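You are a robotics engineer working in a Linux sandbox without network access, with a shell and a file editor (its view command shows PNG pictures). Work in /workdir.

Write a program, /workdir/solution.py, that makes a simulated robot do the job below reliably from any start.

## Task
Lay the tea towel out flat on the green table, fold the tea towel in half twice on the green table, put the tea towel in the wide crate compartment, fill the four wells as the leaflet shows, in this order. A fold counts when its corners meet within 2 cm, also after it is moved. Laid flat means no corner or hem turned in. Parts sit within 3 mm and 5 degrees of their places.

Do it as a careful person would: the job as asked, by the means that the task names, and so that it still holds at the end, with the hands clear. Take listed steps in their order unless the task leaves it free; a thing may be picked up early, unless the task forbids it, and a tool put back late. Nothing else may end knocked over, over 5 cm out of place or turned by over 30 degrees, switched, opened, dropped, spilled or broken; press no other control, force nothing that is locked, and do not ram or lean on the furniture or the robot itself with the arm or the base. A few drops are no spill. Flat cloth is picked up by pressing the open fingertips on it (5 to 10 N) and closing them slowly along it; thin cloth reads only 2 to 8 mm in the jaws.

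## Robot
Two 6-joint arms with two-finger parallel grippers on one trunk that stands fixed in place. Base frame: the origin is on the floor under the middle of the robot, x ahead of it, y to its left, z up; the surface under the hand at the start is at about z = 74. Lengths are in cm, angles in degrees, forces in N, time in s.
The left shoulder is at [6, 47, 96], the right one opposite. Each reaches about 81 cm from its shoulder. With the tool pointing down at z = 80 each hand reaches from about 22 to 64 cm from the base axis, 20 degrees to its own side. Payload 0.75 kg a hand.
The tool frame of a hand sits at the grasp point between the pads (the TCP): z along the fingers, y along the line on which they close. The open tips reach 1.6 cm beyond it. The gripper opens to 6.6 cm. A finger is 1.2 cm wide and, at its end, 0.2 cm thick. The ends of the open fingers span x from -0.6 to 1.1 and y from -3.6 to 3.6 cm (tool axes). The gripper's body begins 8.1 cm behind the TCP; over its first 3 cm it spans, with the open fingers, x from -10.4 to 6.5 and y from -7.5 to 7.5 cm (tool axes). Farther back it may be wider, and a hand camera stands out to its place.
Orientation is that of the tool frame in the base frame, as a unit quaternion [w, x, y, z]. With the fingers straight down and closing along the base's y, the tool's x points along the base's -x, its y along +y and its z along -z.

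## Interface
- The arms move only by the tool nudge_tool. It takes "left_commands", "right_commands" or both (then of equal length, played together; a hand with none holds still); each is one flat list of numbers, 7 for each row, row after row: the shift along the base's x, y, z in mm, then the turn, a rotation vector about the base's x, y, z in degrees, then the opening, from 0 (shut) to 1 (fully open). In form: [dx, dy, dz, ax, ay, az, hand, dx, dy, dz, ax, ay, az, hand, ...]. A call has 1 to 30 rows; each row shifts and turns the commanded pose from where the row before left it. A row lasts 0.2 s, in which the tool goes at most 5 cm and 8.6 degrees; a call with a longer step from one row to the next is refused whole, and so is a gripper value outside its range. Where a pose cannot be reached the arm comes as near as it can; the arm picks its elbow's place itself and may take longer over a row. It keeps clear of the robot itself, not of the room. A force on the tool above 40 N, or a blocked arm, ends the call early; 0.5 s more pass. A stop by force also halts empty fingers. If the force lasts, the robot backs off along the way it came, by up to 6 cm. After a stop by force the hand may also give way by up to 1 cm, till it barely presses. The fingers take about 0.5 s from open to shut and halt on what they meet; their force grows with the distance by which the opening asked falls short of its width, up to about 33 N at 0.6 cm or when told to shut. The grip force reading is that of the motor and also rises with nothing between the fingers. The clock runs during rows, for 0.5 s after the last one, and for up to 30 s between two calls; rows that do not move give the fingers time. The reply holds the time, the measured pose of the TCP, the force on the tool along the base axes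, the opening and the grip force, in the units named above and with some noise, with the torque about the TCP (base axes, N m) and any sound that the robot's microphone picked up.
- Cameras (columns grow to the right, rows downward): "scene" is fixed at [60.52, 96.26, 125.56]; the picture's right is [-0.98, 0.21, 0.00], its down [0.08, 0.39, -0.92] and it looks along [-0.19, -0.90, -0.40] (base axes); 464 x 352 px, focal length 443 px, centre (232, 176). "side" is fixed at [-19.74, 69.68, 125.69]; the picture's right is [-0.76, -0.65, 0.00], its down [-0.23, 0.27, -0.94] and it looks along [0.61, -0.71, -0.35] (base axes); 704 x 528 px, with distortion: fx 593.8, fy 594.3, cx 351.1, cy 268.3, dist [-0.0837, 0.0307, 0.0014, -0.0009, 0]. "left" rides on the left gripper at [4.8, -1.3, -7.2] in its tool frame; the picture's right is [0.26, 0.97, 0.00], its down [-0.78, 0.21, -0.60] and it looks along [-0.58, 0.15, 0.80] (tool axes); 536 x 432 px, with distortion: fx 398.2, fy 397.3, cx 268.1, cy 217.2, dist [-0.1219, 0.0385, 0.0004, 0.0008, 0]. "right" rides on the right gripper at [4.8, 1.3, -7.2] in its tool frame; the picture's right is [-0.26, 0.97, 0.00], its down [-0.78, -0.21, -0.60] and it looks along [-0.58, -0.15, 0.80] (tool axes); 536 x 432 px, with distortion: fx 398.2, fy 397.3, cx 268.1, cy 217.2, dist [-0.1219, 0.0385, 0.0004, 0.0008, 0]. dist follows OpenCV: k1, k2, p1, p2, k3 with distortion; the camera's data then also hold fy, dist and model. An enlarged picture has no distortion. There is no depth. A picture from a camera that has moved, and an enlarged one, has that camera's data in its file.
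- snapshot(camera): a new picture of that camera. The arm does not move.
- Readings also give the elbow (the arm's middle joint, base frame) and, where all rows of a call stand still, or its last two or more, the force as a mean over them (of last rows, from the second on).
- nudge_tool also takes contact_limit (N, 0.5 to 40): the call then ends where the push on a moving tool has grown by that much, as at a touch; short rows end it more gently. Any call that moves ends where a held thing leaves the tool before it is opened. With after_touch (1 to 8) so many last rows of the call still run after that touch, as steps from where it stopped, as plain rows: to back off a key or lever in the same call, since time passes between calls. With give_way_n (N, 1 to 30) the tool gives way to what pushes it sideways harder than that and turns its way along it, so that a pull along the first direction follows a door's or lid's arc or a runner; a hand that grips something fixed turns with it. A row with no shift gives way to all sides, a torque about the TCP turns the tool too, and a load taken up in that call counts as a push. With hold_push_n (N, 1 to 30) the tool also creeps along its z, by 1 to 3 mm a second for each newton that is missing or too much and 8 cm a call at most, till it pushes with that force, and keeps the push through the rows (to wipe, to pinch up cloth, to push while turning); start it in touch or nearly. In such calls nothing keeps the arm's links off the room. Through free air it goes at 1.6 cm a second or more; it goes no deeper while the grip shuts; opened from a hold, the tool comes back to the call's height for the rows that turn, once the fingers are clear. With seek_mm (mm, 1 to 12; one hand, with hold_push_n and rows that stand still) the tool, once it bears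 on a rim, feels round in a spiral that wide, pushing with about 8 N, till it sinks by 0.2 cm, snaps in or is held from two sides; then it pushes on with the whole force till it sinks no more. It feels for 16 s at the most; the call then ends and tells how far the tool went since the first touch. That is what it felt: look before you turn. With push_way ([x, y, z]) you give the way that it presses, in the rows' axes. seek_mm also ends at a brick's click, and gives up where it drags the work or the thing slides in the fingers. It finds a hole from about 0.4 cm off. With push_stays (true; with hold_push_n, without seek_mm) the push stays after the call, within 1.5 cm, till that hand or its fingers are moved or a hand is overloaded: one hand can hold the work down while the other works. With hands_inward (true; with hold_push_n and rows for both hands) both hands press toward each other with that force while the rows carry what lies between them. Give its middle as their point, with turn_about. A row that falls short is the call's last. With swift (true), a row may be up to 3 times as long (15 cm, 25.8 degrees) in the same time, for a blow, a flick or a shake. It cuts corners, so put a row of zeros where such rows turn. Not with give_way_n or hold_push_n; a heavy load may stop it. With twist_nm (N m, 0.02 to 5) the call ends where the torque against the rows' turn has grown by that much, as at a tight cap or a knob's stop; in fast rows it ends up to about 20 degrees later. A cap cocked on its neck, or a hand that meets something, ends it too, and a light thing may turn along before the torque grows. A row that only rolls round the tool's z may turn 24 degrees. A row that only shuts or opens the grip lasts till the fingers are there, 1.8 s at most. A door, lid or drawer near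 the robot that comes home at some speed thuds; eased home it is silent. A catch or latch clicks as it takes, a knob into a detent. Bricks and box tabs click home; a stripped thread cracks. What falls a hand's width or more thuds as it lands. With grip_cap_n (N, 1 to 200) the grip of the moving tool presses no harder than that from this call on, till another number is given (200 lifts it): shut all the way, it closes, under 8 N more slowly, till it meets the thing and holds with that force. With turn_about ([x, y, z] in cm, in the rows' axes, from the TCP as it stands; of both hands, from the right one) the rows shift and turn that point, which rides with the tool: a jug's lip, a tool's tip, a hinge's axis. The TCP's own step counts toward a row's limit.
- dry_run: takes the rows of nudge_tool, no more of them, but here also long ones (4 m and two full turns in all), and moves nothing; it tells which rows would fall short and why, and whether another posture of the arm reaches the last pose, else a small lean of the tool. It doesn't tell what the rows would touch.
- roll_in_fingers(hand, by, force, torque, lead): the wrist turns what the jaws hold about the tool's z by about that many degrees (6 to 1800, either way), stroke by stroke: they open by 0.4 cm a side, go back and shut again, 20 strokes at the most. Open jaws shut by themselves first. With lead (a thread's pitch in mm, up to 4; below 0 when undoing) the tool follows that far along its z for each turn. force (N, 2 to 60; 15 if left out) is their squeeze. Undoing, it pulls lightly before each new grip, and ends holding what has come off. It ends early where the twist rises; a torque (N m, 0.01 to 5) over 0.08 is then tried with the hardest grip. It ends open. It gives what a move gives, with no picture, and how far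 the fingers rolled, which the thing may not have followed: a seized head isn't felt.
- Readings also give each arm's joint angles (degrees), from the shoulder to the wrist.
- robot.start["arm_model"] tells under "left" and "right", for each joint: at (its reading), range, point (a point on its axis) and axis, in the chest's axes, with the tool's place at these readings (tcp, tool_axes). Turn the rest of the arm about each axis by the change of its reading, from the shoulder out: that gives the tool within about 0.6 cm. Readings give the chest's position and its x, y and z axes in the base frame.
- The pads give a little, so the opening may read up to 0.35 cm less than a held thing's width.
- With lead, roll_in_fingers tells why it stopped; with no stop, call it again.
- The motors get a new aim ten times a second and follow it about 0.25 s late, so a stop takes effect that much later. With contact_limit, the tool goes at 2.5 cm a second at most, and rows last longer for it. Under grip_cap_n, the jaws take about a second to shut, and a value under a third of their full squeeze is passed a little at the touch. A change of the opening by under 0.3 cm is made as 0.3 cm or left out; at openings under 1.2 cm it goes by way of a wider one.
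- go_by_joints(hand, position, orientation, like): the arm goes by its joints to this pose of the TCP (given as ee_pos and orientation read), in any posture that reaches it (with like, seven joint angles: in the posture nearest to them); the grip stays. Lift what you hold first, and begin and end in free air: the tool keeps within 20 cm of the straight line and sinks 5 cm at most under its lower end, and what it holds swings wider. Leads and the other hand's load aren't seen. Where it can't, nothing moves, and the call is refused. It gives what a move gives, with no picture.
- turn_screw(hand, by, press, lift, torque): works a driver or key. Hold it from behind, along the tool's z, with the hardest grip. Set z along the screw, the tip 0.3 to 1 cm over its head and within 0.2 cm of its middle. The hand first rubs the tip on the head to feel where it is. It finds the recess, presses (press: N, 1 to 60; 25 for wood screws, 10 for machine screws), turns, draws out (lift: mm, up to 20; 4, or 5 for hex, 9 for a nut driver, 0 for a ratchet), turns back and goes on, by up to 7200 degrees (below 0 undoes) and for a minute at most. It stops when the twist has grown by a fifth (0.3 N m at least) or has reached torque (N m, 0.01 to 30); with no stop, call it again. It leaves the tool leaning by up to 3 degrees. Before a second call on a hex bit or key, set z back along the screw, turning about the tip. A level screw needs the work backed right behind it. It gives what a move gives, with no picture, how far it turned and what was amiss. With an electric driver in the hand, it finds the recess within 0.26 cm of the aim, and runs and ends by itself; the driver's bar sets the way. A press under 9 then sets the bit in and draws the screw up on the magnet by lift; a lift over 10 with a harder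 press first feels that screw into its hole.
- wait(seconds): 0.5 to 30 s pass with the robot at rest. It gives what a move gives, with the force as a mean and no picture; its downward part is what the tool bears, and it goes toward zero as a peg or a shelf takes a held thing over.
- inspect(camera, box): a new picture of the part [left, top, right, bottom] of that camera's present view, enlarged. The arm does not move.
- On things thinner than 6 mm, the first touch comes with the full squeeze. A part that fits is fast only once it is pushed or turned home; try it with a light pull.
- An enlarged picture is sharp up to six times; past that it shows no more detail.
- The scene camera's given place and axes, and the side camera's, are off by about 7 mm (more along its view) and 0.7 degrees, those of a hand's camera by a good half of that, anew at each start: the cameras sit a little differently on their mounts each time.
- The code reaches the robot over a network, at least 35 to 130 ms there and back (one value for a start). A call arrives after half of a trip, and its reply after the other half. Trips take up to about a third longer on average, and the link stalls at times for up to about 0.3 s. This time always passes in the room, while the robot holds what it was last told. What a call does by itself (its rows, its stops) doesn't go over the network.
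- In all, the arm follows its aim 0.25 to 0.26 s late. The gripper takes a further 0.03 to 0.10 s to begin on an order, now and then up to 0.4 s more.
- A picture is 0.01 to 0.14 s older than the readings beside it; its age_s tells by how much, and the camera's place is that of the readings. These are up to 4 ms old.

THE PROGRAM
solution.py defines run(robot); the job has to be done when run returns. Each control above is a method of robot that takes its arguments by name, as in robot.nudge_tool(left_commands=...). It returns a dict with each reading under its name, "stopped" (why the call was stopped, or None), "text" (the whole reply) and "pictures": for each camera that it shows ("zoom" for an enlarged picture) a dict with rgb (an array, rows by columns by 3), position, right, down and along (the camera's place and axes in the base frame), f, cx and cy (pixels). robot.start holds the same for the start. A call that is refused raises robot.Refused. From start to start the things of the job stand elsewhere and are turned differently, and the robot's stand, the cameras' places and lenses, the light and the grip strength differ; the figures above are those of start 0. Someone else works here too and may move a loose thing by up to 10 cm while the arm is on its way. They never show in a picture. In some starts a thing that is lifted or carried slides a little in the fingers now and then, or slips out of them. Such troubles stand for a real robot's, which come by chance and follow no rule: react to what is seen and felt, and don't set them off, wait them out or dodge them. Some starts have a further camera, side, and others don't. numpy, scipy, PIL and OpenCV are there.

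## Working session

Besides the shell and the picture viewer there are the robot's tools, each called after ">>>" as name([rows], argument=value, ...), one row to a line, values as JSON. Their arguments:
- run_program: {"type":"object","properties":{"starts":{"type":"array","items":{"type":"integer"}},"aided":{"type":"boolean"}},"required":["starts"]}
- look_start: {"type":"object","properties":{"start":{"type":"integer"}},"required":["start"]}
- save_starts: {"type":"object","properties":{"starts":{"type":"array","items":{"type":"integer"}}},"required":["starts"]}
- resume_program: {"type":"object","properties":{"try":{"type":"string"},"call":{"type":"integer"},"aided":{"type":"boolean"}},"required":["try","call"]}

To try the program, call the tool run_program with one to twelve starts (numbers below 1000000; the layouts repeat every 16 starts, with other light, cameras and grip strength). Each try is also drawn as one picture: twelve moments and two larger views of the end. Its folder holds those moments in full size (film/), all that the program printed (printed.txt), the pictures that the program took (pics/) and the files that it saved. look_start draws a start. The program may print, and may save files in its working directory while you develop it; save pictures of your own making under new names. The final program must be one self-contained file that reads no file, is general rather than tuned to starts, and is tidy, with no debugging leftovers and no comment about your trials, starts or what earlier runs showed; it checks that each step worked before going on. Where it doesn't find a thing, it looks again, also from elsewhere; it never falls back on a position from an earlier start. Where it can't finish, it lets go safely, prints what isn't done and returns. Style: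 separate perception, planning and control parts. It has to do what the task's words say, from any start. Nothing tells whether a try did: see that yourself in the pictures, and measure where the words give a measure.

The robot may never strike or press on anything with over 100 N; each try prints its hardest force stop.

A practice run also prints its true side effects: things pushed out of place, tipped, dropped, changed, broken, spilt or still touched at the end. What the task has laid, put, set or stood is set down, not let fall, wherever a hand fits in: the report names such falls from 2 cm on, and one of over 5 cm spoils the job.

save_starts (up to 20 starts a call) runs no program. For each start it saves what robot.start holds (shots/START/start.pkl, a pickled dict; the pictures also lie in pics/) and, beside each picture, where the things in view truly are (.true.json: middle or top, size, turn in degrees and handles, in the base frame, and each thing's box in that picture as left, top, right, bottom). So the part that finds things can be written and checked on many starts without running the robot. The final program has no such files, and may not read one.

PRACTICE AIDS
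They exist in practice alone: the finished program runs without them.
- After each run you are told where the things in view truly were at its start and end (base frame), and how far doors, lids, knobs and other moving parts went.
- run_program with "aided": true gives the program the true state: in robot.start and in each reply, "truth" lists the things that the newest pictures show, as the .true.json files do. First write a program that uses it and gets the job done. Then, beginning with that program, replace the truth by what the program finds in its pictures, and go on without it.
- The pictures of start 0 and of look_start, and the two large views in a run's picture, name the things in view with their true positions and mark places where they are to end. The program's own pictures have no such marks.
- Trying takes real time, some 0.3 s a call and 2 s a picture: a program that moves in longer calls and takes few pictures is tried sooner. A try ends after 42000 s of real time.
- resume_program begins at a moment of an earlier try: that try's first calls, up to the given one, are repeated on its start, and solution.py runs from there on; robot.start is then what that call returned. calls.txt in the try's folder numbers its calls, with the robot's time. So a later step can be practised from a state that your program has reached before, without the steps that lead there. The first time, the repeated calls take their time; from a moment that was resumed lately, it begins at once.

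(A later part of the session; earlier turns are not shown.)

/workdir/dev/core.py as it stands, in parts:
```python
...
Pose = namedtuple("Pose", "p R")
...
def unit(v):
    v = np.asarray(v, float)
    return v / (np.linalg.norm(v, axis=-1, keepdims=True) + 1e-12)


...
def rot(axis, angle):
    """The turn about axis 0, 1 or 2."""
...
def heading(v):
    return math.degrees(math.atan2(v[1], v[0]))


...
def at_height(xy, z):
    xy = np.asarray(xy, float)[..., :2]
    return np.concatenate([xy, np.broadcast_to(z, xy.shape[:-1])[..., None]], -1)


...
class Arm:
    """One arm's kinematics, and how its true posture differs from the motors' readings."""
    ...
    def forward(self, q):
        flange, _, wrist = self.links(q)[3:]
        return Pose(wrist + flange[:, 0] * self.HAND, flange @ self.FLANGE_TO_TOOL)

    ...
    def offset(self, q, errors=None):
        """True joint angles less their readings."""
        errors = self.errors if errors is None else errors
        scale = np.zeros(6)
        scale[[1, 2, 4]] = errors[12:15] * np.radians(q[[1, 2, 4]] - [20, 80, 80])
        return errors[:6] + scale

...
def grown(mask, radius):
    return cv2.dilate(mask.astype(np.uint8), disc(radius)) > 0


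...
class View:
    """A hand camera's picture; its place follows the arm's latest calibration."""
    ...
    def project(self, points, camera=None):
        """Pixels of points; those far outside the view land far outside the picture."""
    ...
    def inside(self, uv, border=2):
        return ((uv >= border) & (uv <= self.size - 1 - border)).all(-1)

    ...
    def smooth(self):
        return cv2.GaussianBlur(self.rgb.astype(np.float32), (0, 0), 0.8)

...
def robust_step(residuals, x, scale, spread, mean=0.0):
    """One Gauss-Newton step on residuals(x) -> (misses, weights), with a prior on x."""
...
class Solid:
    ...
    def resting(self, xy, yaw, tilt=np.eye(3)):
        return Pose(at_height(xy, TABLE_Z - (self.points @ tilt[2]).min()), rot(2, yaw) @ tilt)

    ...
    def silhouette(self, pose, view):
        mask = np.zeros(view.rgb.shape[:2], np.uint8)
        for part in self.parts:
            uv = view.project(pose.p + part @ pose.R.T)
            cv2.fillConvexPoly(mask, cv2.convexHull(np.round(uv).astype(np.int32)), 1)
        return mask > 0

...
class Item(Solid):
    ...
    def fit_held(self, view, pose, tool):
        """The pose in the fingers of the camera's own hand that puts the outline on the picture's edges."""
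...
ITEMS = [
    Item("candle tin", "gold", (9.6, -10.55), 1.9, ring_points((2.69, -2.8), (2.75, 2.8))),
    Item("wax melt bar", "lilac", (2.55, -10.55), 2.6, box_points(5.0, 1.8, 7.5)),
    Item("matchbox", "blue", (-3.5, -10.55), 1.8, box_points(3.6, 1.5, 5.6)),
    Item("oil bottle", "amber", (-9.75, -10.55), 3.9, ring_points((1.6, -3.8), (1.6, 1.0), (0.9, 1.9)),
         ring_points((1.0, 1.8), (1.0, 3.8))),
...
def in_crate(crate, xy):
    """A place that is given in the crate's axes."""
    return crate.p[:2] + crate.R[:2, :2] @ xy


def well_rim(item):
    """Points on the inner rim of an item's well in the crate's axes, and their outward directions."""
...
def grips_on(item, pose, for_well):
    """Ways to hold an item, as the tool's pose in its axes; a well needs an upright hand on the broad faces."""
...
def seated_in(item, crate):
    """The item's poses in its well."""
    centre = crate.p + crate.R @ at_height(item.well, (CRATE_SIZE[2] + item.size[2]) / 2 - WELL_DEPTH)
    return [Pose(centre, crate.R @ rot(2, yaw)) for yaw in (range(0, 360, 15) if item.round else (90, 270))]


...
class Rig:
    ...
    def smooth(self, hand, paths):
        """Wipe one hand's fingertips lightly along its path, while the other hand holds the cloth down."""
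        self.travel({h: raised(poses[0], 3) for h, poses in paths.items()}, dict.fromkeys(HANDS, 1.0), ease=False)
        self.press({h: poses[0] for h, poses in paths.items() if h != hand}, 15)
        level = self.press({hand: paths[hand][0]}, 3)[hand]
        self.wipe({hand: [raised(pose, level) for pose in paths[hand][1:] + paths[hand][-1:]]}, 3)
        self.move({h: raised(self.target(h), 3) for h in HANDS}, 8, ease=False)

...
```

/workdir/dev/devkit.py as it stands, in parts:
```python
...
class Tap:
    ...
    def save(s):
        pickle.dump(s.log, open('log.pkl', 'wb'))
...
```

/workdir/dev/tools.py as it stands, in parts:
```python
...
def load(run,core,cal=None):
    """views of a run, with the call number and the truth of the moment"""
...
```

```bash
cd /workdir/dev; cat > he.py <<'EOF'
import pickle,sys,numpy as np
from core import *
from PIL import Image, ImageDraw
np.set_printoptions(precision=2,suppress=True,linewidth=200,sign=' ',floatmode='fixed')
D=pickle.load(open('/tmp/held.pkl','rb')); IT={i.name:i for i in ITEMS}
def setup(d):
    arm=Arm('right',d['model']); arm.errors=d['cal']; q=np.array(d['q'],float)[Arm.JOINTS]
    view=View(d['pic'],arm,q,d['op']); tool=arm.forward(q+arm.offset(q)); item=IT[d['name']]
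    grip=next(grips_on(item,item.resting((0,0),0),True))
    axes=tool.R@grip.tool.R.T
    held=item.fit_held(view,Pose(tool.p-axes@grip.tool.p,axes),tool)
    crate=Pose(d['crate'][0],rot(2,d['crate'][1]))
    c=d['tcrate']; w=np.array(c['centre'][:2])+rot(2,c['yaw']+90)[:2,:2]@item.well
    return view,tool,item,held,crate,np.array(d['item']['centre'])-[*w,c['centre'][2]]
def refine(view,crate,items,hidden):
    points, outward = np.hsplit(np.vstack([well_rim(item) for item in items]), 2)
    shade = np.log(view.smooth.sum(2) + 20)
    def pixels(shift, ways):
        local = points[:, None] + outward[:, None] * np.reshape(ways, (-1, 1))
        return view.project(crate.p + shift + local @ crate.R.T).astype(np.float32)
    def in_sight(uv):
        return view.inside(uv).all(1) & ~cv2.remap(hidden.astype(np.uint8), uv, None, cv2.INTER_NEAREST).any(1)
    def contrast(shift):
        uv = pixels(shift, [-0.2, 0.2])
        return np.clip(np.diff(cv2.remap(shade, uv, None, cv2.INTER_LINEAR))[in_sight(uv)], -0.1, 0.1).sum()
    def residuals(shift):
        return ((pixels(shift, 0)[:, 0] - found) * normals).sum(1), clear / 3
    shift = max(at_height(list(itertools.product(np.arange(-1.0, 1.1, 0.2), repeat=2)), 0.0), key=contrast)
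    for reach in (0.45, 0.3, 0.15):
        uv = pixels(shift, np.linspace(-reach, reach, 31))
        profile = cv2.remap(shade, uv, None, cv2.INTER_LINEAR)
        rise = profile[:, 4:] - profile[:, :-4]
        clear = in_sight(uv) & (rise.max(1) > 0.1 * reach)
        found, normals = uv[np.arange(len(uv)), rise.argmax(1) + 2], unit(uv[:, -1] - uv[:, 0])
        for _ in range(3):
            shift = robust_step(residuals, shift, 6 * reach, np.array([1.0, 1.0, ZS]))[0]
    good=clear & (abs(residuals(shift)[0]) < 1.5)
    return shift, good.sum(), in_sight(uv).sum(), pixels(shift,0)[:,0], good
ZS=0.3
if __name__=='__main__':
    R=[];ims=[]
    for d in D:
        view,tool,item,held,crate,true=setup(d)
        old=held.p-at_height(in_crate(crate,item.well),crate.p[2])-true
        hidden=view.fingers|grown(item.silhouette(held,view),5)
        for n in d['done']: hidden|=grown(IT[n].silhouette(seated_in(IT[n],crate)[0],view),5)
        shift,g,n,uv,good=refine(view,crate,[i for i in ITEMS if i.name not in d['done']],hidden)
        R.append((d['name'],old,old-shift,g,n,d['run'],d['n'],true))
        if len(sys.argv)>1 and d['run'].endswith(sys.argv[1]):
            im=Image.fromarray(view.rgb); dr=ImageDraw.Draw(im)
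            for p,k in zip(uv,good): dr.point(tuple(p),fill=(0,255,0) if k else (255,0,0))
            for p in view.project(held.p+item.points@held.R.T): dr.ellipse([*(p-1.5),*(p+1.5)],fill=(255,255,0))
            ims.append(im)
    last=None
    for name in IT:
        rows=[r for r in R if r[0]==name]; first=list({r[5]:r for r in reversed(rows)}.values())
        for tag,rr in (('first',first),('all',rows)):
            o,n=np.array([r[1] for r in rr]),np.array([r[2] for r in rr])
            print(name,tag,len(rr),'old',o.mean(0),o.std(0),'new',n.mean(0),n.std(0),'good',np.percentile([r[3] for r in rr],[0,50]))
    pickle.dump(R,open('/tmp/he.pkl','wb'))
    if ims:
        ims=ims[:9]; im=Image.new('RGB',(536*3,432*((len(ims)+2)//3)))
        for k,p in enumerate(ims): im.paste(p,(k%3*536,k//3*432))
        im.save('/workdir/view/a.png')
EOF
python3 he.py 178
```

```text
candle tin first 20 old [-0.04  0.03 -0.06] [ 0.09  0.09  0.13] new [-0.00  0.08 -0.06] [ 0.11  0.07  0.13] good [ 0.00  4.50]
candle tin all 28 old [-0.01  0.02 -0.08] [ 0.13  0.09  0.15] new [ 0.01  0.07 -0.08] [ 0.11  0.08  0.15] good [ 0.00  5.00]
wax melt bar first 20 old [-0.08  0.11 -0.29] [ 0.12  0.11  0.14] new [-0.09  0.04 -0.31] [ 0.08  0.10  0.14] good [ 24.00  45.50]
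wax melt bar all 46 old [-0.07  0.08 -0.29] [ 0.13  0.15  0.12] new [-0.07  0.01 -0.32] [ 0.10  0.13  0.12] good [ 21.00  45.50]
matchbox first 18 old [-0.03  0.09 -0.30] [ 0.10  0.15  0.08] new [-0.04 -0.00 -0.30] [ 0.08  0.13  0.06] good [ 26.00  30.00]
matchbox all 53 old [-0.01  0.15 -0.29] [ 0.11  0.19  0.11] new [-0.01  0.04 -0.28] [ 0.10  0.15  0.10] good [ 25.00  30.00]
oil bottle first 17 old [ 0.03  0.13 -0.05] [ 0.13  0.13  0.12] new [ 0.01  0.09 -0.05] [ 0.09  0.09  0.12] good [  0.00  11.00]
oil bottle all 17 old [ 0.03  0.13 -0.05] [ 0.13  0.13  0.12] new [ 0.01  0.09 -0.05] [ 0.09  0.09  0.12] good [  0.00  11.00]
```

View /workdir/view/a.png

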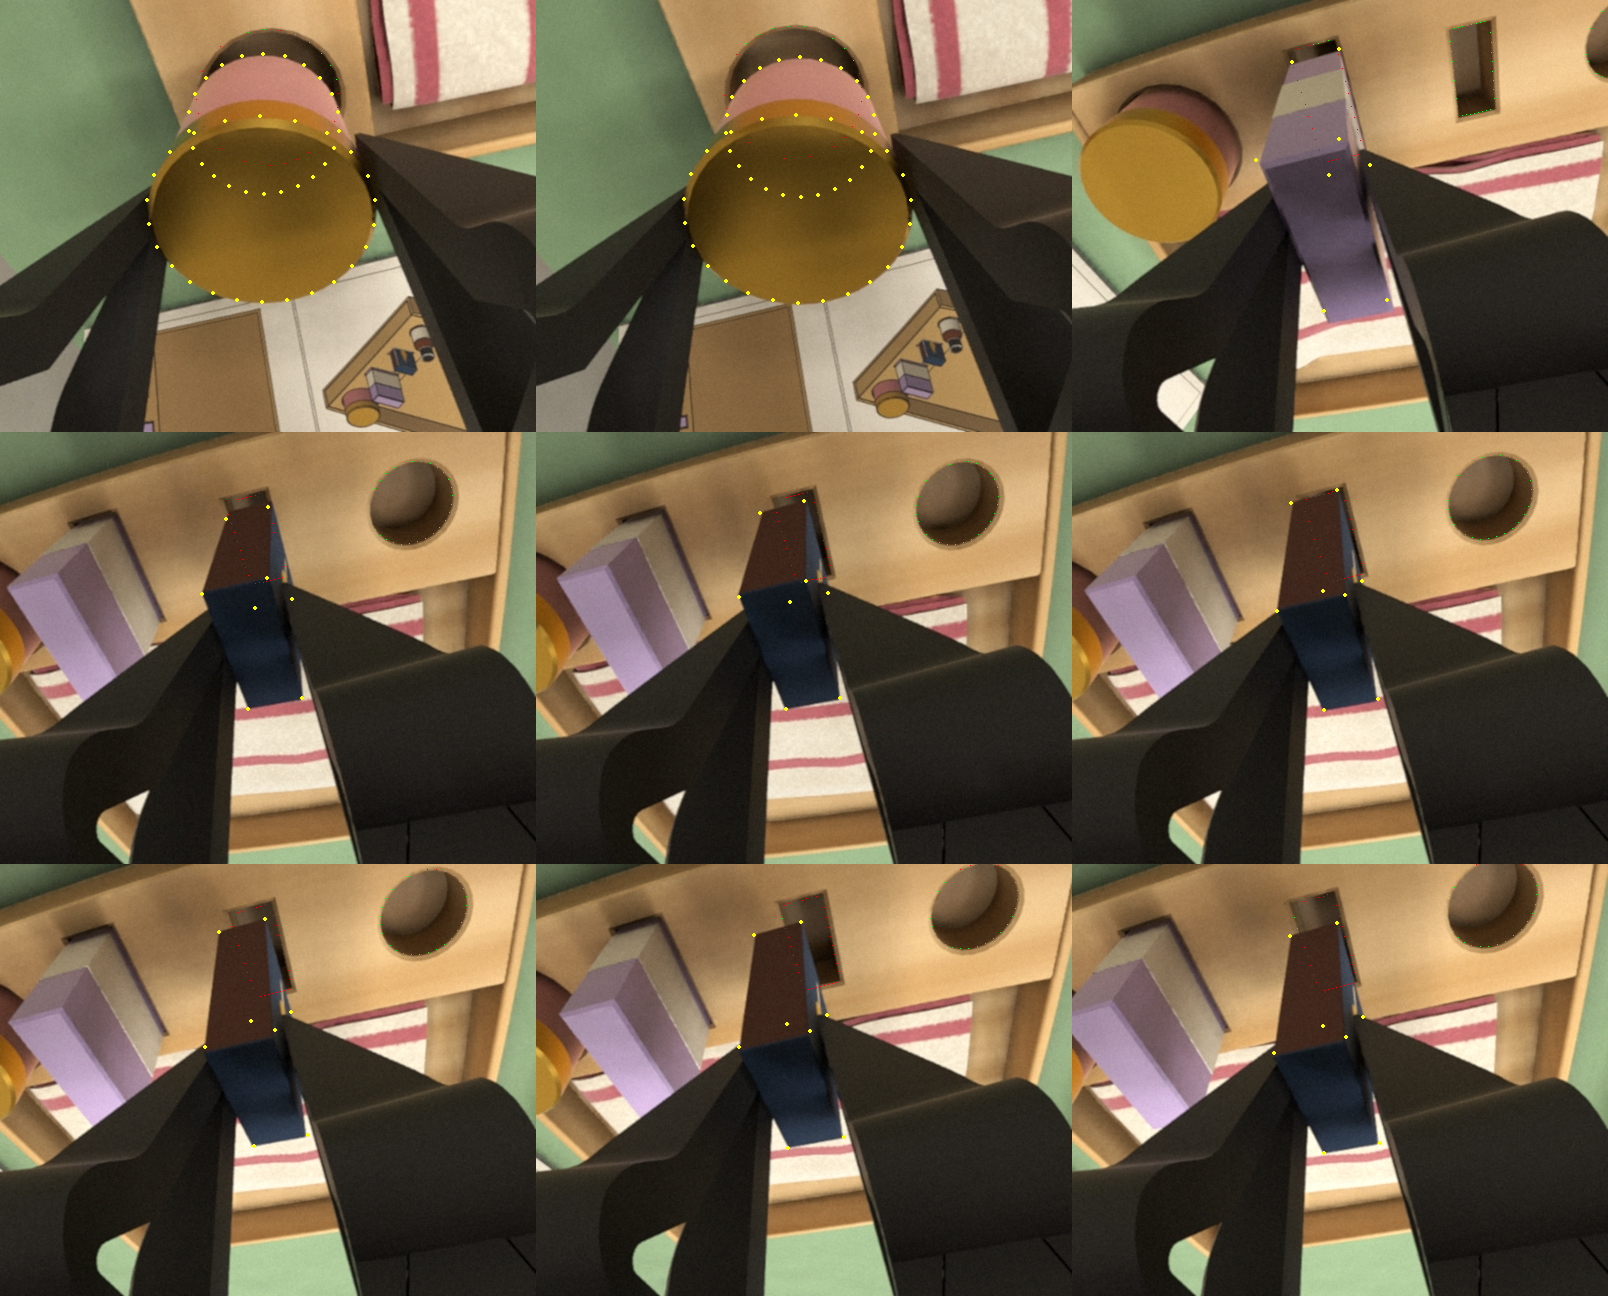

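```bash
cd /workdir/dev; cat > he2.py <<'EOF'
from he import *
R=pickle.load(open('/tmp/he.pkl','rb'))
S=[]
for d,r in zip(D,R):
    arm=Arm('right',d['model']); arm.errors=d['cal']; q=np.array(d['q'],float)[Arm.JOINTS]; tool=arm.forward(q+arm.offset(q))
    S.append((r[0],r[5],r[1]@tool.R,r[2]@tool.R,heading(tool.R[:,0]),d['op']))
for name in IT:
    first=list({s[1]:s for s in reversed(S) if s[0]==name}.values())
    o,n=np.array([r[2] for r in first]),np.array([r[3] for r in first])
    print(name,'old',o.mean(0),o.std(0),'new',n.mean(0),n.std(0),'op',np.mean([r[5] for r in first]).round(2),sorted(round(r[4]) for r in first))
print([ (d['name'],d['item']) for d in D[:6]][1::2])
EOF
python3 he2.py | cut -c1-900
```

```text
candle tin old [ 0.05  0.02  0.06] [ 0.09  0.09  0.13] new [ 0.02  0.08  0.06] [ 0.10  0.08  0.13] op 5.39 [-180, -179, -179, -179, 164, 165, 165, 165, 165, 165, 165, 165, 165, 165, 166, 166, 166, 166, 179, 180]
wax melt bar old [ 0.01 -0.03  0.29] [ 0.16  0.14  0.14] new [-0.03 -0.06  0.31] [ 0.10  0.11  0.14] op 1.74 [-91, -90, -90, -89, -89, -88, 89, 89, 90, 90, 90, 90, 90, 90, 90, 90, 91, 91, 91, 91]
matchbox old [-0.06 -0.04  0.30] [ 0.16  0.10  0.08] new [-0.11 -0.07  0.30] [ 0.08  0.06  0.06] op 1.43 [-90, -89, -88, -88, -88, 90, 90, 90, 90, 90, 90, 91, 91, 91, 91, 91, 91, 91]
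oil bottle old [ 0.01  0.13  0.05] [ 0.14  0.12  0.12] new [ 0.02  0.09  0.05] [ 0.11  0.07  0.12] op 3.09 [-180, -180, -179, -178, 150, 163, 164, 165, 165, 165, 165, 166, 166, 166, 166, 166, 166]
[('candle tin', {'name': 'candle tin', 'centre': [51.7, -54.7, 82.6], 'size': [5.5, 5.5, 5.6], 'yaw': 115.0, 'tilt': 0, 'foot_top_z': [79.7, 85.4]}), ('wax melt bar', {'name': 'wax melt bar', 'centre': [44.9, -54.3, 83.6], 'size': [5.0, 1.8, 7.5], 'yaw': -89.0, 'tilt': 2, 'foot_top_z': [79.8, 87.4]}), ('wax melt bar', {'name': 'wax melt bar', 'centre': [45.0, -54.1, 83.7], 'size': [5.0, 1.8, 7.5], 'yaw': -89.0, 'tilt': 1, 'foot_top_z': [79.9, 87.5]})]
```

View /workdir/runs/033_start203/film.png

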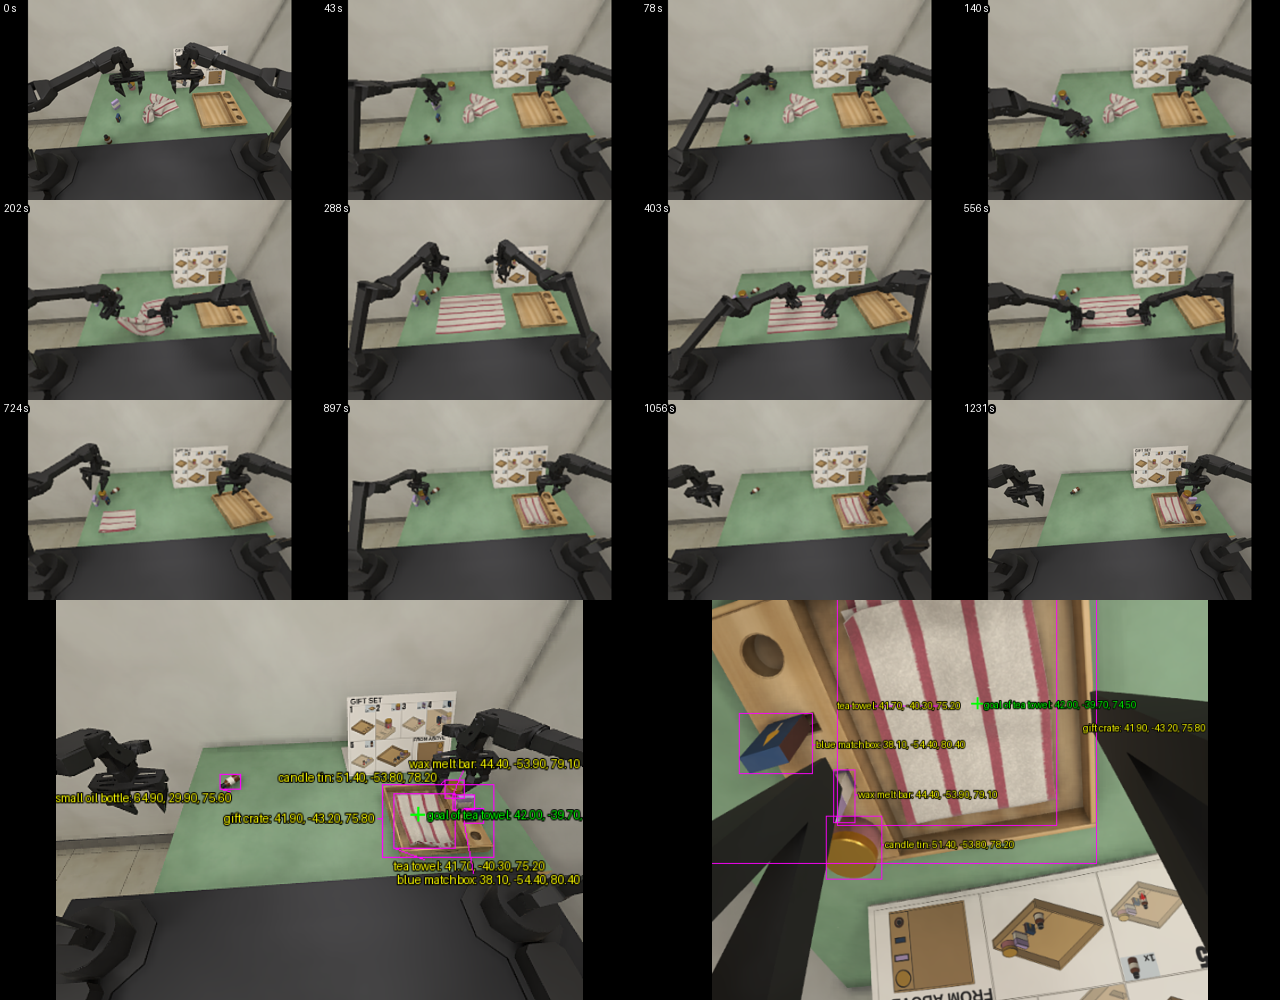

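```bash
cd /workdir; sed -n '/# ---- folding/,/def take_overhang/p' src/h_job.py; ls runs/033_start203/pics | grep png | grep -v "^000" | tr '\n' ' ' | sed 's/_left.png/L/g; s/_right.png/R/g'
```

```text
    # ---- folding

    def fold(self):
        """Fold the flat towel twice; where a fold turns out uneven, lay it flat and begin anew."""
        for tries, tolerance in enumerate(self.FOLD_TOLERANCES):
            if tries:
                self.flatten()
            try:
                self.fold_lengthwise(tolerance)
                self.fold_across()
                return
            except Failure:
                self.rig.set_down_cloth()
        raise Failure("the towel's folds are not even")

    def aim_by_stripe(self, view, pinch):
        """How far out a pinch has to shift to have its crest on the towel's middle line."""
        distance = distance_to_stripe([view], pinch.crest, pinch.out)
        if distance is None:
            raise Failure("the towel is not where it was")
        return wrap(distance - self.stripe - 0.1, STRIPE_PITCH)

    def fold_lengthwise(self, tolerance):
        """Lift the towel by its middle line, so that its halves hang together, and lay it down."""
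        rig, flat, x, y = self.rig, self.scene.towel.quad, 26 + self.scene.layout.shift, self.scene.layout.towel_y
        self.stripe = self.scene.towel.middle_stripe()
        pinches = {h: plan_crease_pinch(self.arms[h], flat, rig.blocks) for h in HANDS}
        rig.pinch(pinches, self.aim_by_stripe)
        sheet = Sheet(pinches, norm(pinches["left"].spot - pinches["right"].spot), 90)
        rig.carry(pinches, sheet.hoisted(rig.tips(), *flat.centre, 17.5) + [sheet.at(x, y, 17.5)], 12, calm=True)
        rig.carry(pinches, [sheet.at(x + ahead, y, height) for ahead, height in self.BRUSH], 13)
        rig.let_go(pinches)
        strip = self.scene.see_spread(42)
        if not strip.measures(TOWEL_LENGTH, TOWEL_WIDTH / 2, 2.6) or strip.fold_mismatch(self.stripe) > tolerance:
            raise Failure("the first fold is not even")

    def slide_over_edge(self, length):
        """Slide the folded towel of that length till its left end overhangs the table; returns its corners."""
        layout = self.scene.layout
        for tolerance in (0.7, 0.7, 0.7, 1.0, 1.0, 1.0):
            quad = self.scene.towel.quad
            overhang = (quad.ends["right"] + quad.leftward * length)[1] - layout.left_edge
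            if abs(overhang - self.OVERHANG) < tolerance and abs(heading(quad.leftward) - 90) < 10 * tolerance:
                return quad
            start, goal = quad.ends["right"] + quad.leftward * (length - 6), np.array([layout.lane_x, layout.left_edge + self.OVERHANG - 6])
            self.rig.skid("left", plan_skid(self.arms["left"], start, goal, (heading(quad.leftward) - 180, -90), TABLE_Z + 0.4), 5, 6)
            self.scene.see_overhang(length)
        raise Failure("the towel cannot be slid over the table's edge")

    def take_overhang(self, length, aside=0.0, skew=0.0):
002L 003R 005L 006R 009L 010R 012L 013R 016L 017R 019L 020R 023L 024R 026L 027R 030L 031R 033L 034R 037L 052L 068L 084L 095L 097L 107L 109L 112L 127L 128R 131L 132R 145R 147R 162R 182L 183R 185L 186R 188L 191L 192R 211L 212R 214L 215R 217L 219L 220R 238L 239R 241L 242R 244L 247L 248R 265L 266R 268L 269R 271L 279L 280R 282L 284L 297L 298R 300L 301R 303R 306L 308L 309R 324L 325R 327L 328R 330L 342L 343R 345L 346R 348L 350L 351R 368L 369R 371L 372R 375L 377L 378R 396L 397R 399L 400R 402L 414L 415R 417L 418R 420L 422L 423R 441L 442R 444L 445R 447L 449L 450R 462L 463R 465L 475L 476R 487R 494L 497L 507L 509L 511L 520L 522L 524R 526R 528R 530R 532R 545R 563L 565L 567R 581R 583L 597R 599R 608R 619R 621L 634R 636R 644R 653R 655L 668R 670R 679R 688R 698R 707R 716R 726R 737R 739R 741L 742R 744L 745R 747L 748R 750L 751R 
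```

```bash
cd /workdir; cat > dev/mp.py <<'EOF'
"""montage of a run's pictures: mp.py RUN_DIR cols n n n ..."""
import sys,glob
from PIL import Image, ImageDraw
d,c=sys.argv[1],int(sys.argv[2]); fs=[glob.glob(f'/workdir/runs/{d}/pics/{int(n):03d}_*.png')[0] for n in sys.argv[3:]]
W=1600//c;H=W*432//536
im=Image.new('RGB',(W*c,H*((len(fs)+c-1)//c)))
for k,f in enumerate(fs):
    p=Image.open(f).convert('RGB').resize((W,H)); ImageDraw.Draw(p).text((4,4),f.split('/')[-1],fill=(255,255,0)); im.paste(p,(k%c*W,k//c*H))
im.save('/workdir/view/a.png')
EOF
python3 dev/mp.py 033_start203 5 238 239 241 242 244 265 266 268 269 271 279 280 282 284 297 298 300 301 303 306 324 325 327 328 330; python3 - <<'EOF'
L=[l.split() for l in open('/workdir/runs/033_start203/calls.txt')]
t=[float(l[1]) for l in L]
print(' '.join(('%s@%.0f:%.1f'%(L[i][0],t[i],t[i]-t[i-1]) if L[i][3]=='nudge_tool' else 'S') for i in range(205,325)))
EOF
```

```text
206@332:2.2 S S 209@336:3.2 S 211@340:4.4 S S 214@342:1.4 215@343:1.0 216@344:1.0 217@346:1.8 218@349:3.8 219@350:1.0 220@355:4.4 221@357:1.8 222@359:2.2 223@360:1.4 224@361:1.0 225@363:1.8 226@366:3.2 227@368:1.6 228@371:3.4 S S 231@374:2.2 S S 234@377:3.1 S 236@381:4.2 237@383:1.8 238@385:1.8 239@389:4.1 240@390:1.6 241@395:4.1 S S 244@397:2.4 S 246@399:2.2 S 248@403:3.4 249@404:1.3 250@405:1.0 251@406:1.1 252@408:1.7 253@409:1.4 254@410:1.0 255@412:1.8 256@414:2.2 257@415:1.1 258@419:3.5 S S 261@421:2.2 S S 264@424:2.3 S 266@426:2.3 S 268@430:4.1 S S 271@432:1.5 272@433:1.0 273@434:1.0 274@436:1.7 275@439:3.6 276@440:1.1 277@445:4.3 278@447:1.8 279@449:2.2 280@450:1.4 281@452:1.6 282@453:1.4 283@456:3.2 S S 286@459:2.4 S S 289@462:3.3 S 291@466:3.4 292@467:1.4 293@468:1.0 294@469:1.0 295@471:1.8 296@472:1.4 297@474:1.8 298@476:2.2 299@478:1.0 300@480:2.7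 S S 303@482:2.2 S S 306@486:3.3 S 308@491:4.9 S S 311@493:1.5 312@494:1.0 313@495:1.7 314@500:4.1 315@500:0.9 316@505:4.7 317@507:1.8 318@509:2.2 319@510:1.4 320@512:1.0 321@512:1.0 322@514:1.8 323@518:3.2 324@519:1.6 325@522:3.4
```

View /workdir/view/a.png

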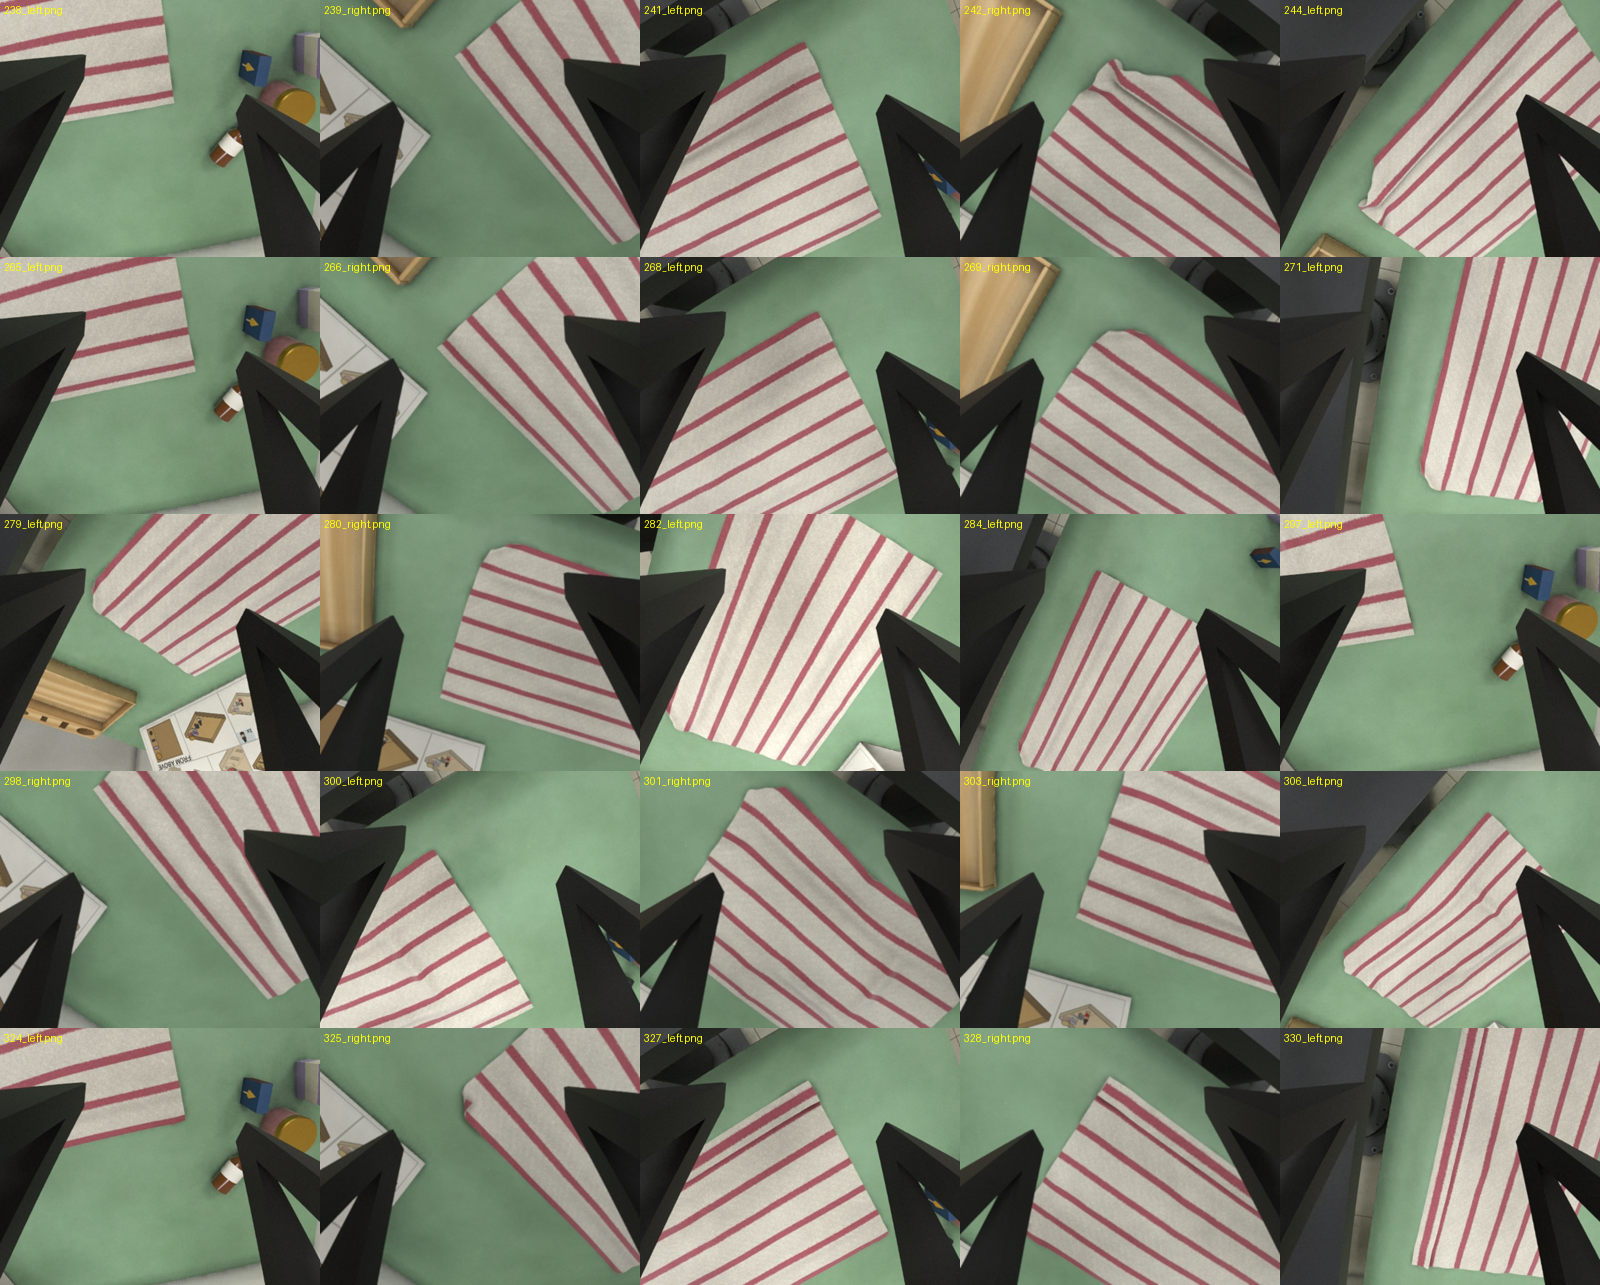

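```bash
cd /workdir; python3 dev/mp.py 033_start203 5 95 97 107 109 112 127 128 182 183 186 211 212 214 215 217 342 343 368 369 396 397 414 415 441 442
```

```text
(no output)
```

View /workdir/view/a.png

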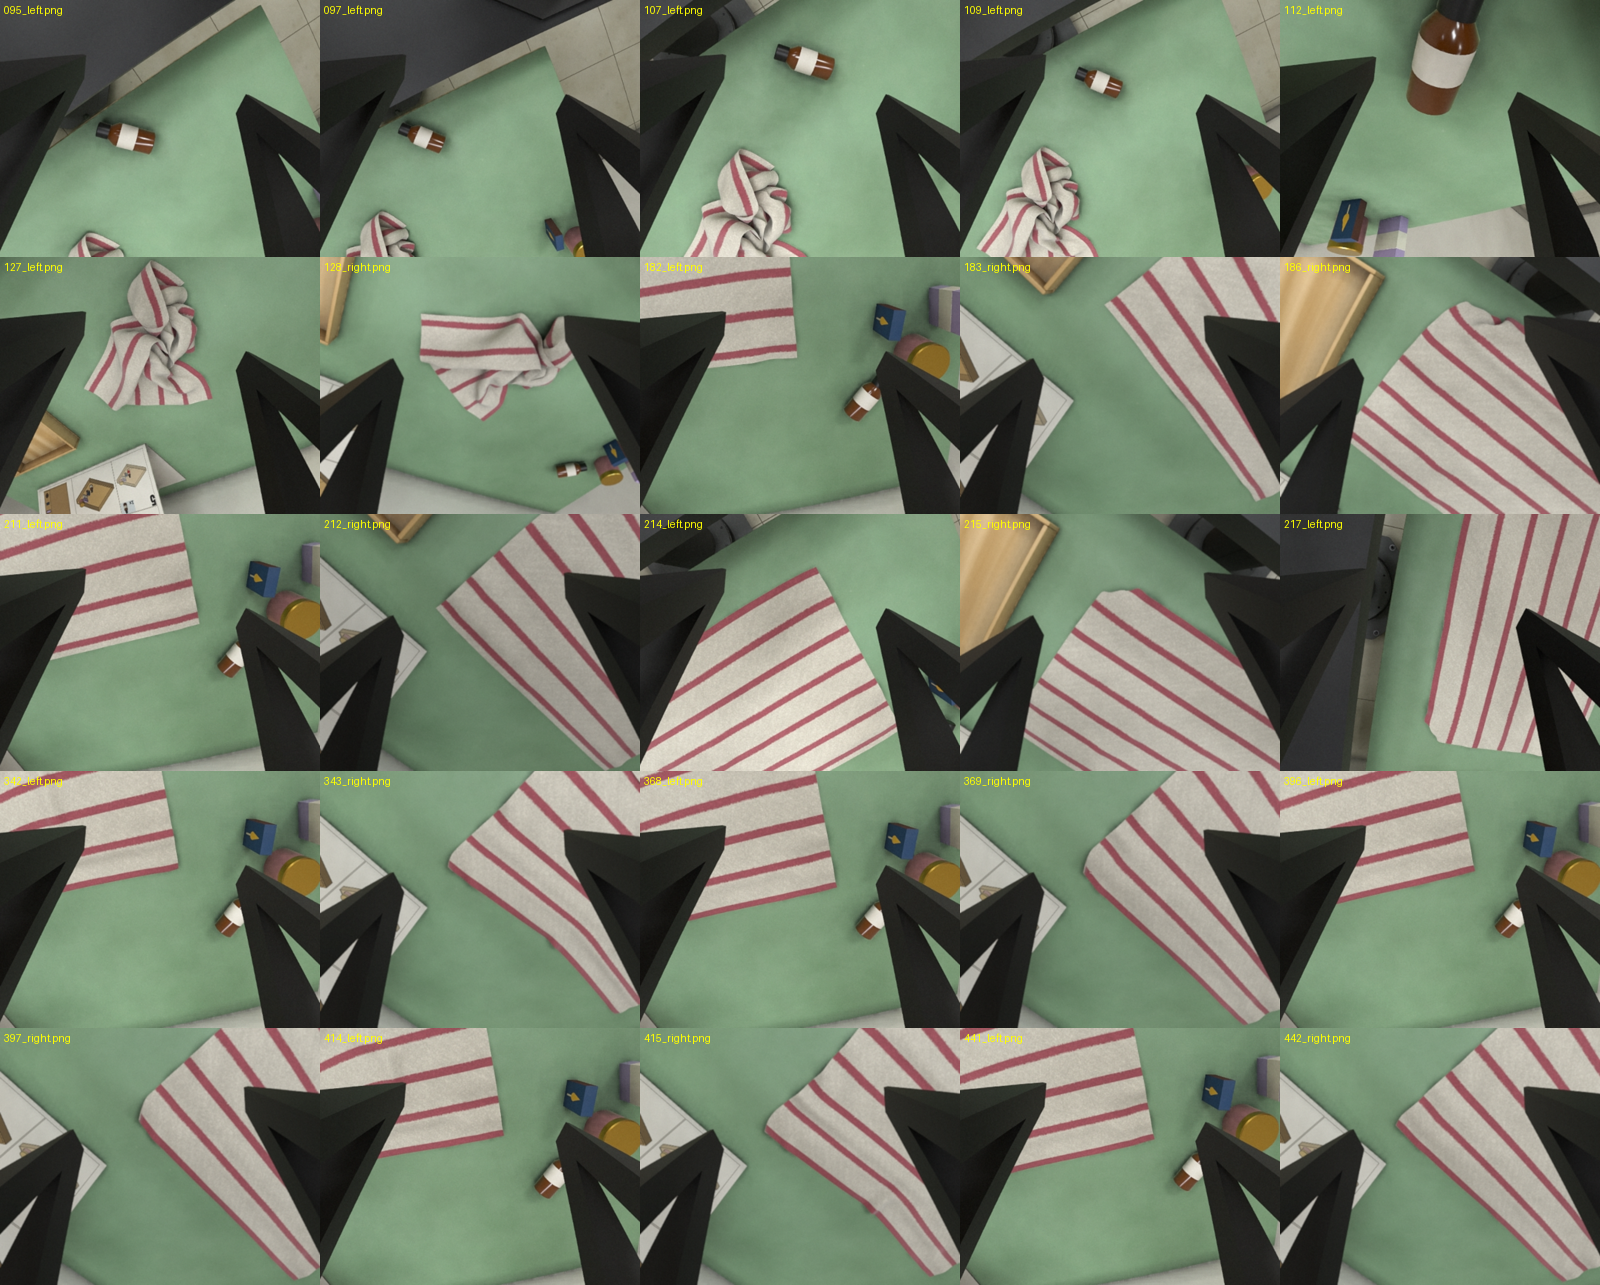

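>>> save_starts(starts=[203,198,200,201])

```text
shots/203: start.pkl, pics/000_scene.true.json, pics/000_right.true.json, pics/000_left.true.json, pics/000_side.true.json
shots/198: start.pkl, pics/000_scene.true.json, pics/000_right.true.json, pics/000_left.true.json, pics/000_side.true.json
shots/200: start.pkl, pics/000_scene.true.json, pics/000_right.true.json, pics/000_left.true.json, pics/000_side.true.json
shots/201: start.pkl, pics/000_scene.true.json, pics/000_right.true.json, pics/000_left.true.json, pics/000_side.true.json
```

```bash
cd /workdir; sed -n '/^class Arm/,$p' src/a_base.py | head -110; cat runs/033_start203/pics/000_left.json | head -c 500; sed -n '/^def plan_hem_pinches/,/^def plan_crease/p' src/f_plan.py; sed -n '/^def ridge_pinches/,/^def plan_hem_p/p' src/f_plan.py
```

```text
class Arm:
    """One arm's kinematics, and how its true posture differs from the motors' readings."""

    JOINTS = [0, 1, 3, 4, 5, 6]
    FLANGE_TO_TOOL = np.array([[0.0, 0.0, 1.0], [0.0, 1.0, 0.0], [-1.0, 0.0, 0.0]])
    UPPER, ELBOW_CRANK, FOREARM, HAND = 30.594, 11.31, 30.0, 19.97
    FRICTION = np.array([0.30, 0.25, 0.28, 0.14, 0.08, 0.30])
    SOFTNESS = np.array([0.0, 0.18, 0.17, 1.1, 0.9, 0.0])
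    # Joint offsets, the camera's turn and shift on its mount, and three joints' scale errors.
    ERROR_SPREAD = np.array([1.0, 1.0, 1.0, 2.5, 2.5, 2.5] + [0.35] * 3 + [0.3] * 3 + [0.25] * 3)

    def __init__(self, hand, start):
        model = start["arm_model"][hand]
        self.hand = hand
        self.shoulder = np.add(model["point"][1], np.round(start["chest position"], 1))
        self.sign = np.array([-1.0, 1, 1, -1, 1, -1]) if hand == "left" else np.ones(6)
        self.low, self.high = np.array(model["range"], float)[self.JOINTS].T
        self.errors = np.zeros(len(self.ERROR_SPREAD))

    def links(self, q):
        """The axes of waist, forearm, wrist and flange, and the places of elbow and wrist."""
        q = q * self.sign
        waist = rot(2, q[0])
        elbow = self.shoulder + waist @ rot(1, q[1] + self.ELBOW_CRANK)[:, 2] * self.UPPER
        forearm = waist @ rot(1, q[1] + q[2] - 90)
        wrist = forearm @ rot(0, q[3])
        flange = wrist @ rot(1, q[4]) @ rot(0, q[5])
        return waist, forearm, wrist, flange, elbow, elbow + forearm[:, 0] * self.FOREARM

    def forward(self, q):
        flange, _, wrist = self.links(q)[3:]
        return Pose(wrist + flange[:, 0] * self.HAND, flange @ self.FLANGE_TO_TOOL)

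    def inverse(self, pose, margin=0.0):
        """The elbow-up joint angles for a pose, or None if they lack this much room."""
        w = pose.p - pose.R[:, 2] * self.HAND - self.shoulder
        d = norm(w)
        if not 12.0 < d < self.UPPER + self.FOREARM - 0.02:
            return None
        lift = math.acos((self.UPPER ** 2 + d * d - self.FOREARM ** 2) / (2 * self.UPPER * d))
        bend = math.acos((self.UPPER ** 2 + self.FOREARM ** 2 - d * d) / (2 * self.UPPER * self.FOREARM))
        q1 = heading(w)
        q2 = math.degrees(math.atan2(math.hypot(w[0], w[1]), w[2]) - lift) - self.ELBOW_CRANK
        q3 = 180 - math.degrees(bend) + self.ELBOW_CRANK
        N = (rot(2, q1) @ rot(1, q2 + q3 - 90)).T @ pose.R @ self.FLANGE_TO_TOOL.T
        wrist = np.degrees([math.atan2(N[1, 0], -N[2, 0]), math.acos(np.clip(N[0, 0], -1, 1)),
                            math.atan2(N[0, 1], N[0, 2])])
        q = np.r_[q1, q2, q3, wrist] * self.sign
        return q if self.room(q) >= margin else None

    def room(self, q):
        """How far the joints are from their ends, a straight elbow and a straight wrist."""
        return min((q - self.low).min(), (self.high - q).min(),
                   (q[2] - self.ELBOW_CRANK - 18) / 2, q[4] - 8)

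    def offset(self, q, errors=None):
        """True joint angles less their readings."""
        errors = self.errors if errors is None else errors
        scale = np.zeros(6)
        scale[[1, 2, 4]] = errors[12:15] * np.radians(q[[1, 2, 4]] - [20, 80, 80])
        return errors[:6] + scale

    def rest_error(self, q, direction, push=0.0):
        """How far each joint stops from its aim after moving in the given direction."""
        sag = self.sag(q, push)
        return sag - direction * (self.FRICTION + 0.35 * abs(sag))

    def sag(self, q, push=0.0):
        """How far each joint bends from its aim, with the fingertips pushing down by so many N."""
        waist, forearm, wrist, flange, elbow, centre = self.links(q)
        masses = [((self.shoulder + elbow) / 2, 0.8), ((elbow + centre) / 2, 0.75),
                  (centre + flange[:, 0] * 8 + flange[:, 2] * 1.5, 0.7),
                  (centre + flange[:, 0] * (self.HAND + TIP_REACH), -push / 9.81)]
        axes = [(self.shoulder, waist[:, 1], 0), (elbow, waist[:, 1], 1),
                (centre, forearm[:, 0], 2), (centre, wrist[:, 1], 2)]
        moments = [sum(kg * 0.0981 * ((c[0] - o[0]) * a[1] - (c[1] - o[1]) * a[0]) for c, kg in masses[i:])
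                   for o, a, i in axes]
        return np.r_[0.0, moments, 0.0] * self.sign * self.SOFTNESS
{"position": [28.86, 9.07, 111.51], "right": [-0.2514, 0.9676, 0.021], "down": [0.7843, 0.191, 0.5904], "along": [0.5672, 0.165, -0.8069], "f": 398.2, "cx": 268.1, "cy": 217.2, "fy": 397.3, "dist": [-0.1219, 0.0385, 0.0004, 0.0008, 0], "model": "radial", "age_s": 0.027}def plan_hem_pinches(arms, hem, blocks):
    """Pinches on both corners of a hem that keep the hands apart, or None if they cannot reach them."""
    turn = turn_between(heading(hem.corners["left"].p - hem.corners["right"].p), 90 if hem.long else 180)
    bearings = dict(zip(HANDS, (-90, 90) if hem.long else (-90, -115) if hem.side > 0 else (90, 90)))
    options = [ridge_pinches(arms[h], hem.corners[h], hem.overlaps[h], turn, bearings[h], blocks) for h in HANDS]
    pairs = [(a_cost + b_cost + 8 * max(0, 2 - gap), {"left": a, "right": b})
             for (a_cost, a), (b_cost, b) in itertools.product(*options) for gap in [gap_between(a.balls, b.balls)] if gap > 0]
    return cheapest(pairs, "pinch the towel's corners") if pairs else None


def plan_crease_pinch(arm, quad, blocks):
def ridge_pinches(arm, corner, overlap, turn, bearing, blocks):
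    """Pinches that raise a ridge beside a corner's long hem, with their costs.

    The cloth is later turned by about turn, so that this hem runs along the bearing.
    """
    hems, goal = np.array([corner.a, corner.b]), turn + wrap(bearing - heading(corner.a) - turn)
    for swing in (0, -12, 12, -24, 24):
        out = along(heading(-corner.b) + swing)
        for cost, pinch in pinch_options(arm, corner.p + CORNER_CREST @ hems, out, RIDGE_WIDTH, goal, blocks):
            pinch.insets, pinch.margin = hems @ (pinch.spot - corner.p), (CORNER_CREST[1] + overlap) / -(out @ corner.b)
            yield cost + abs(swing), pinch


def plan_hem_pinches(arms, hem, blocks):
```

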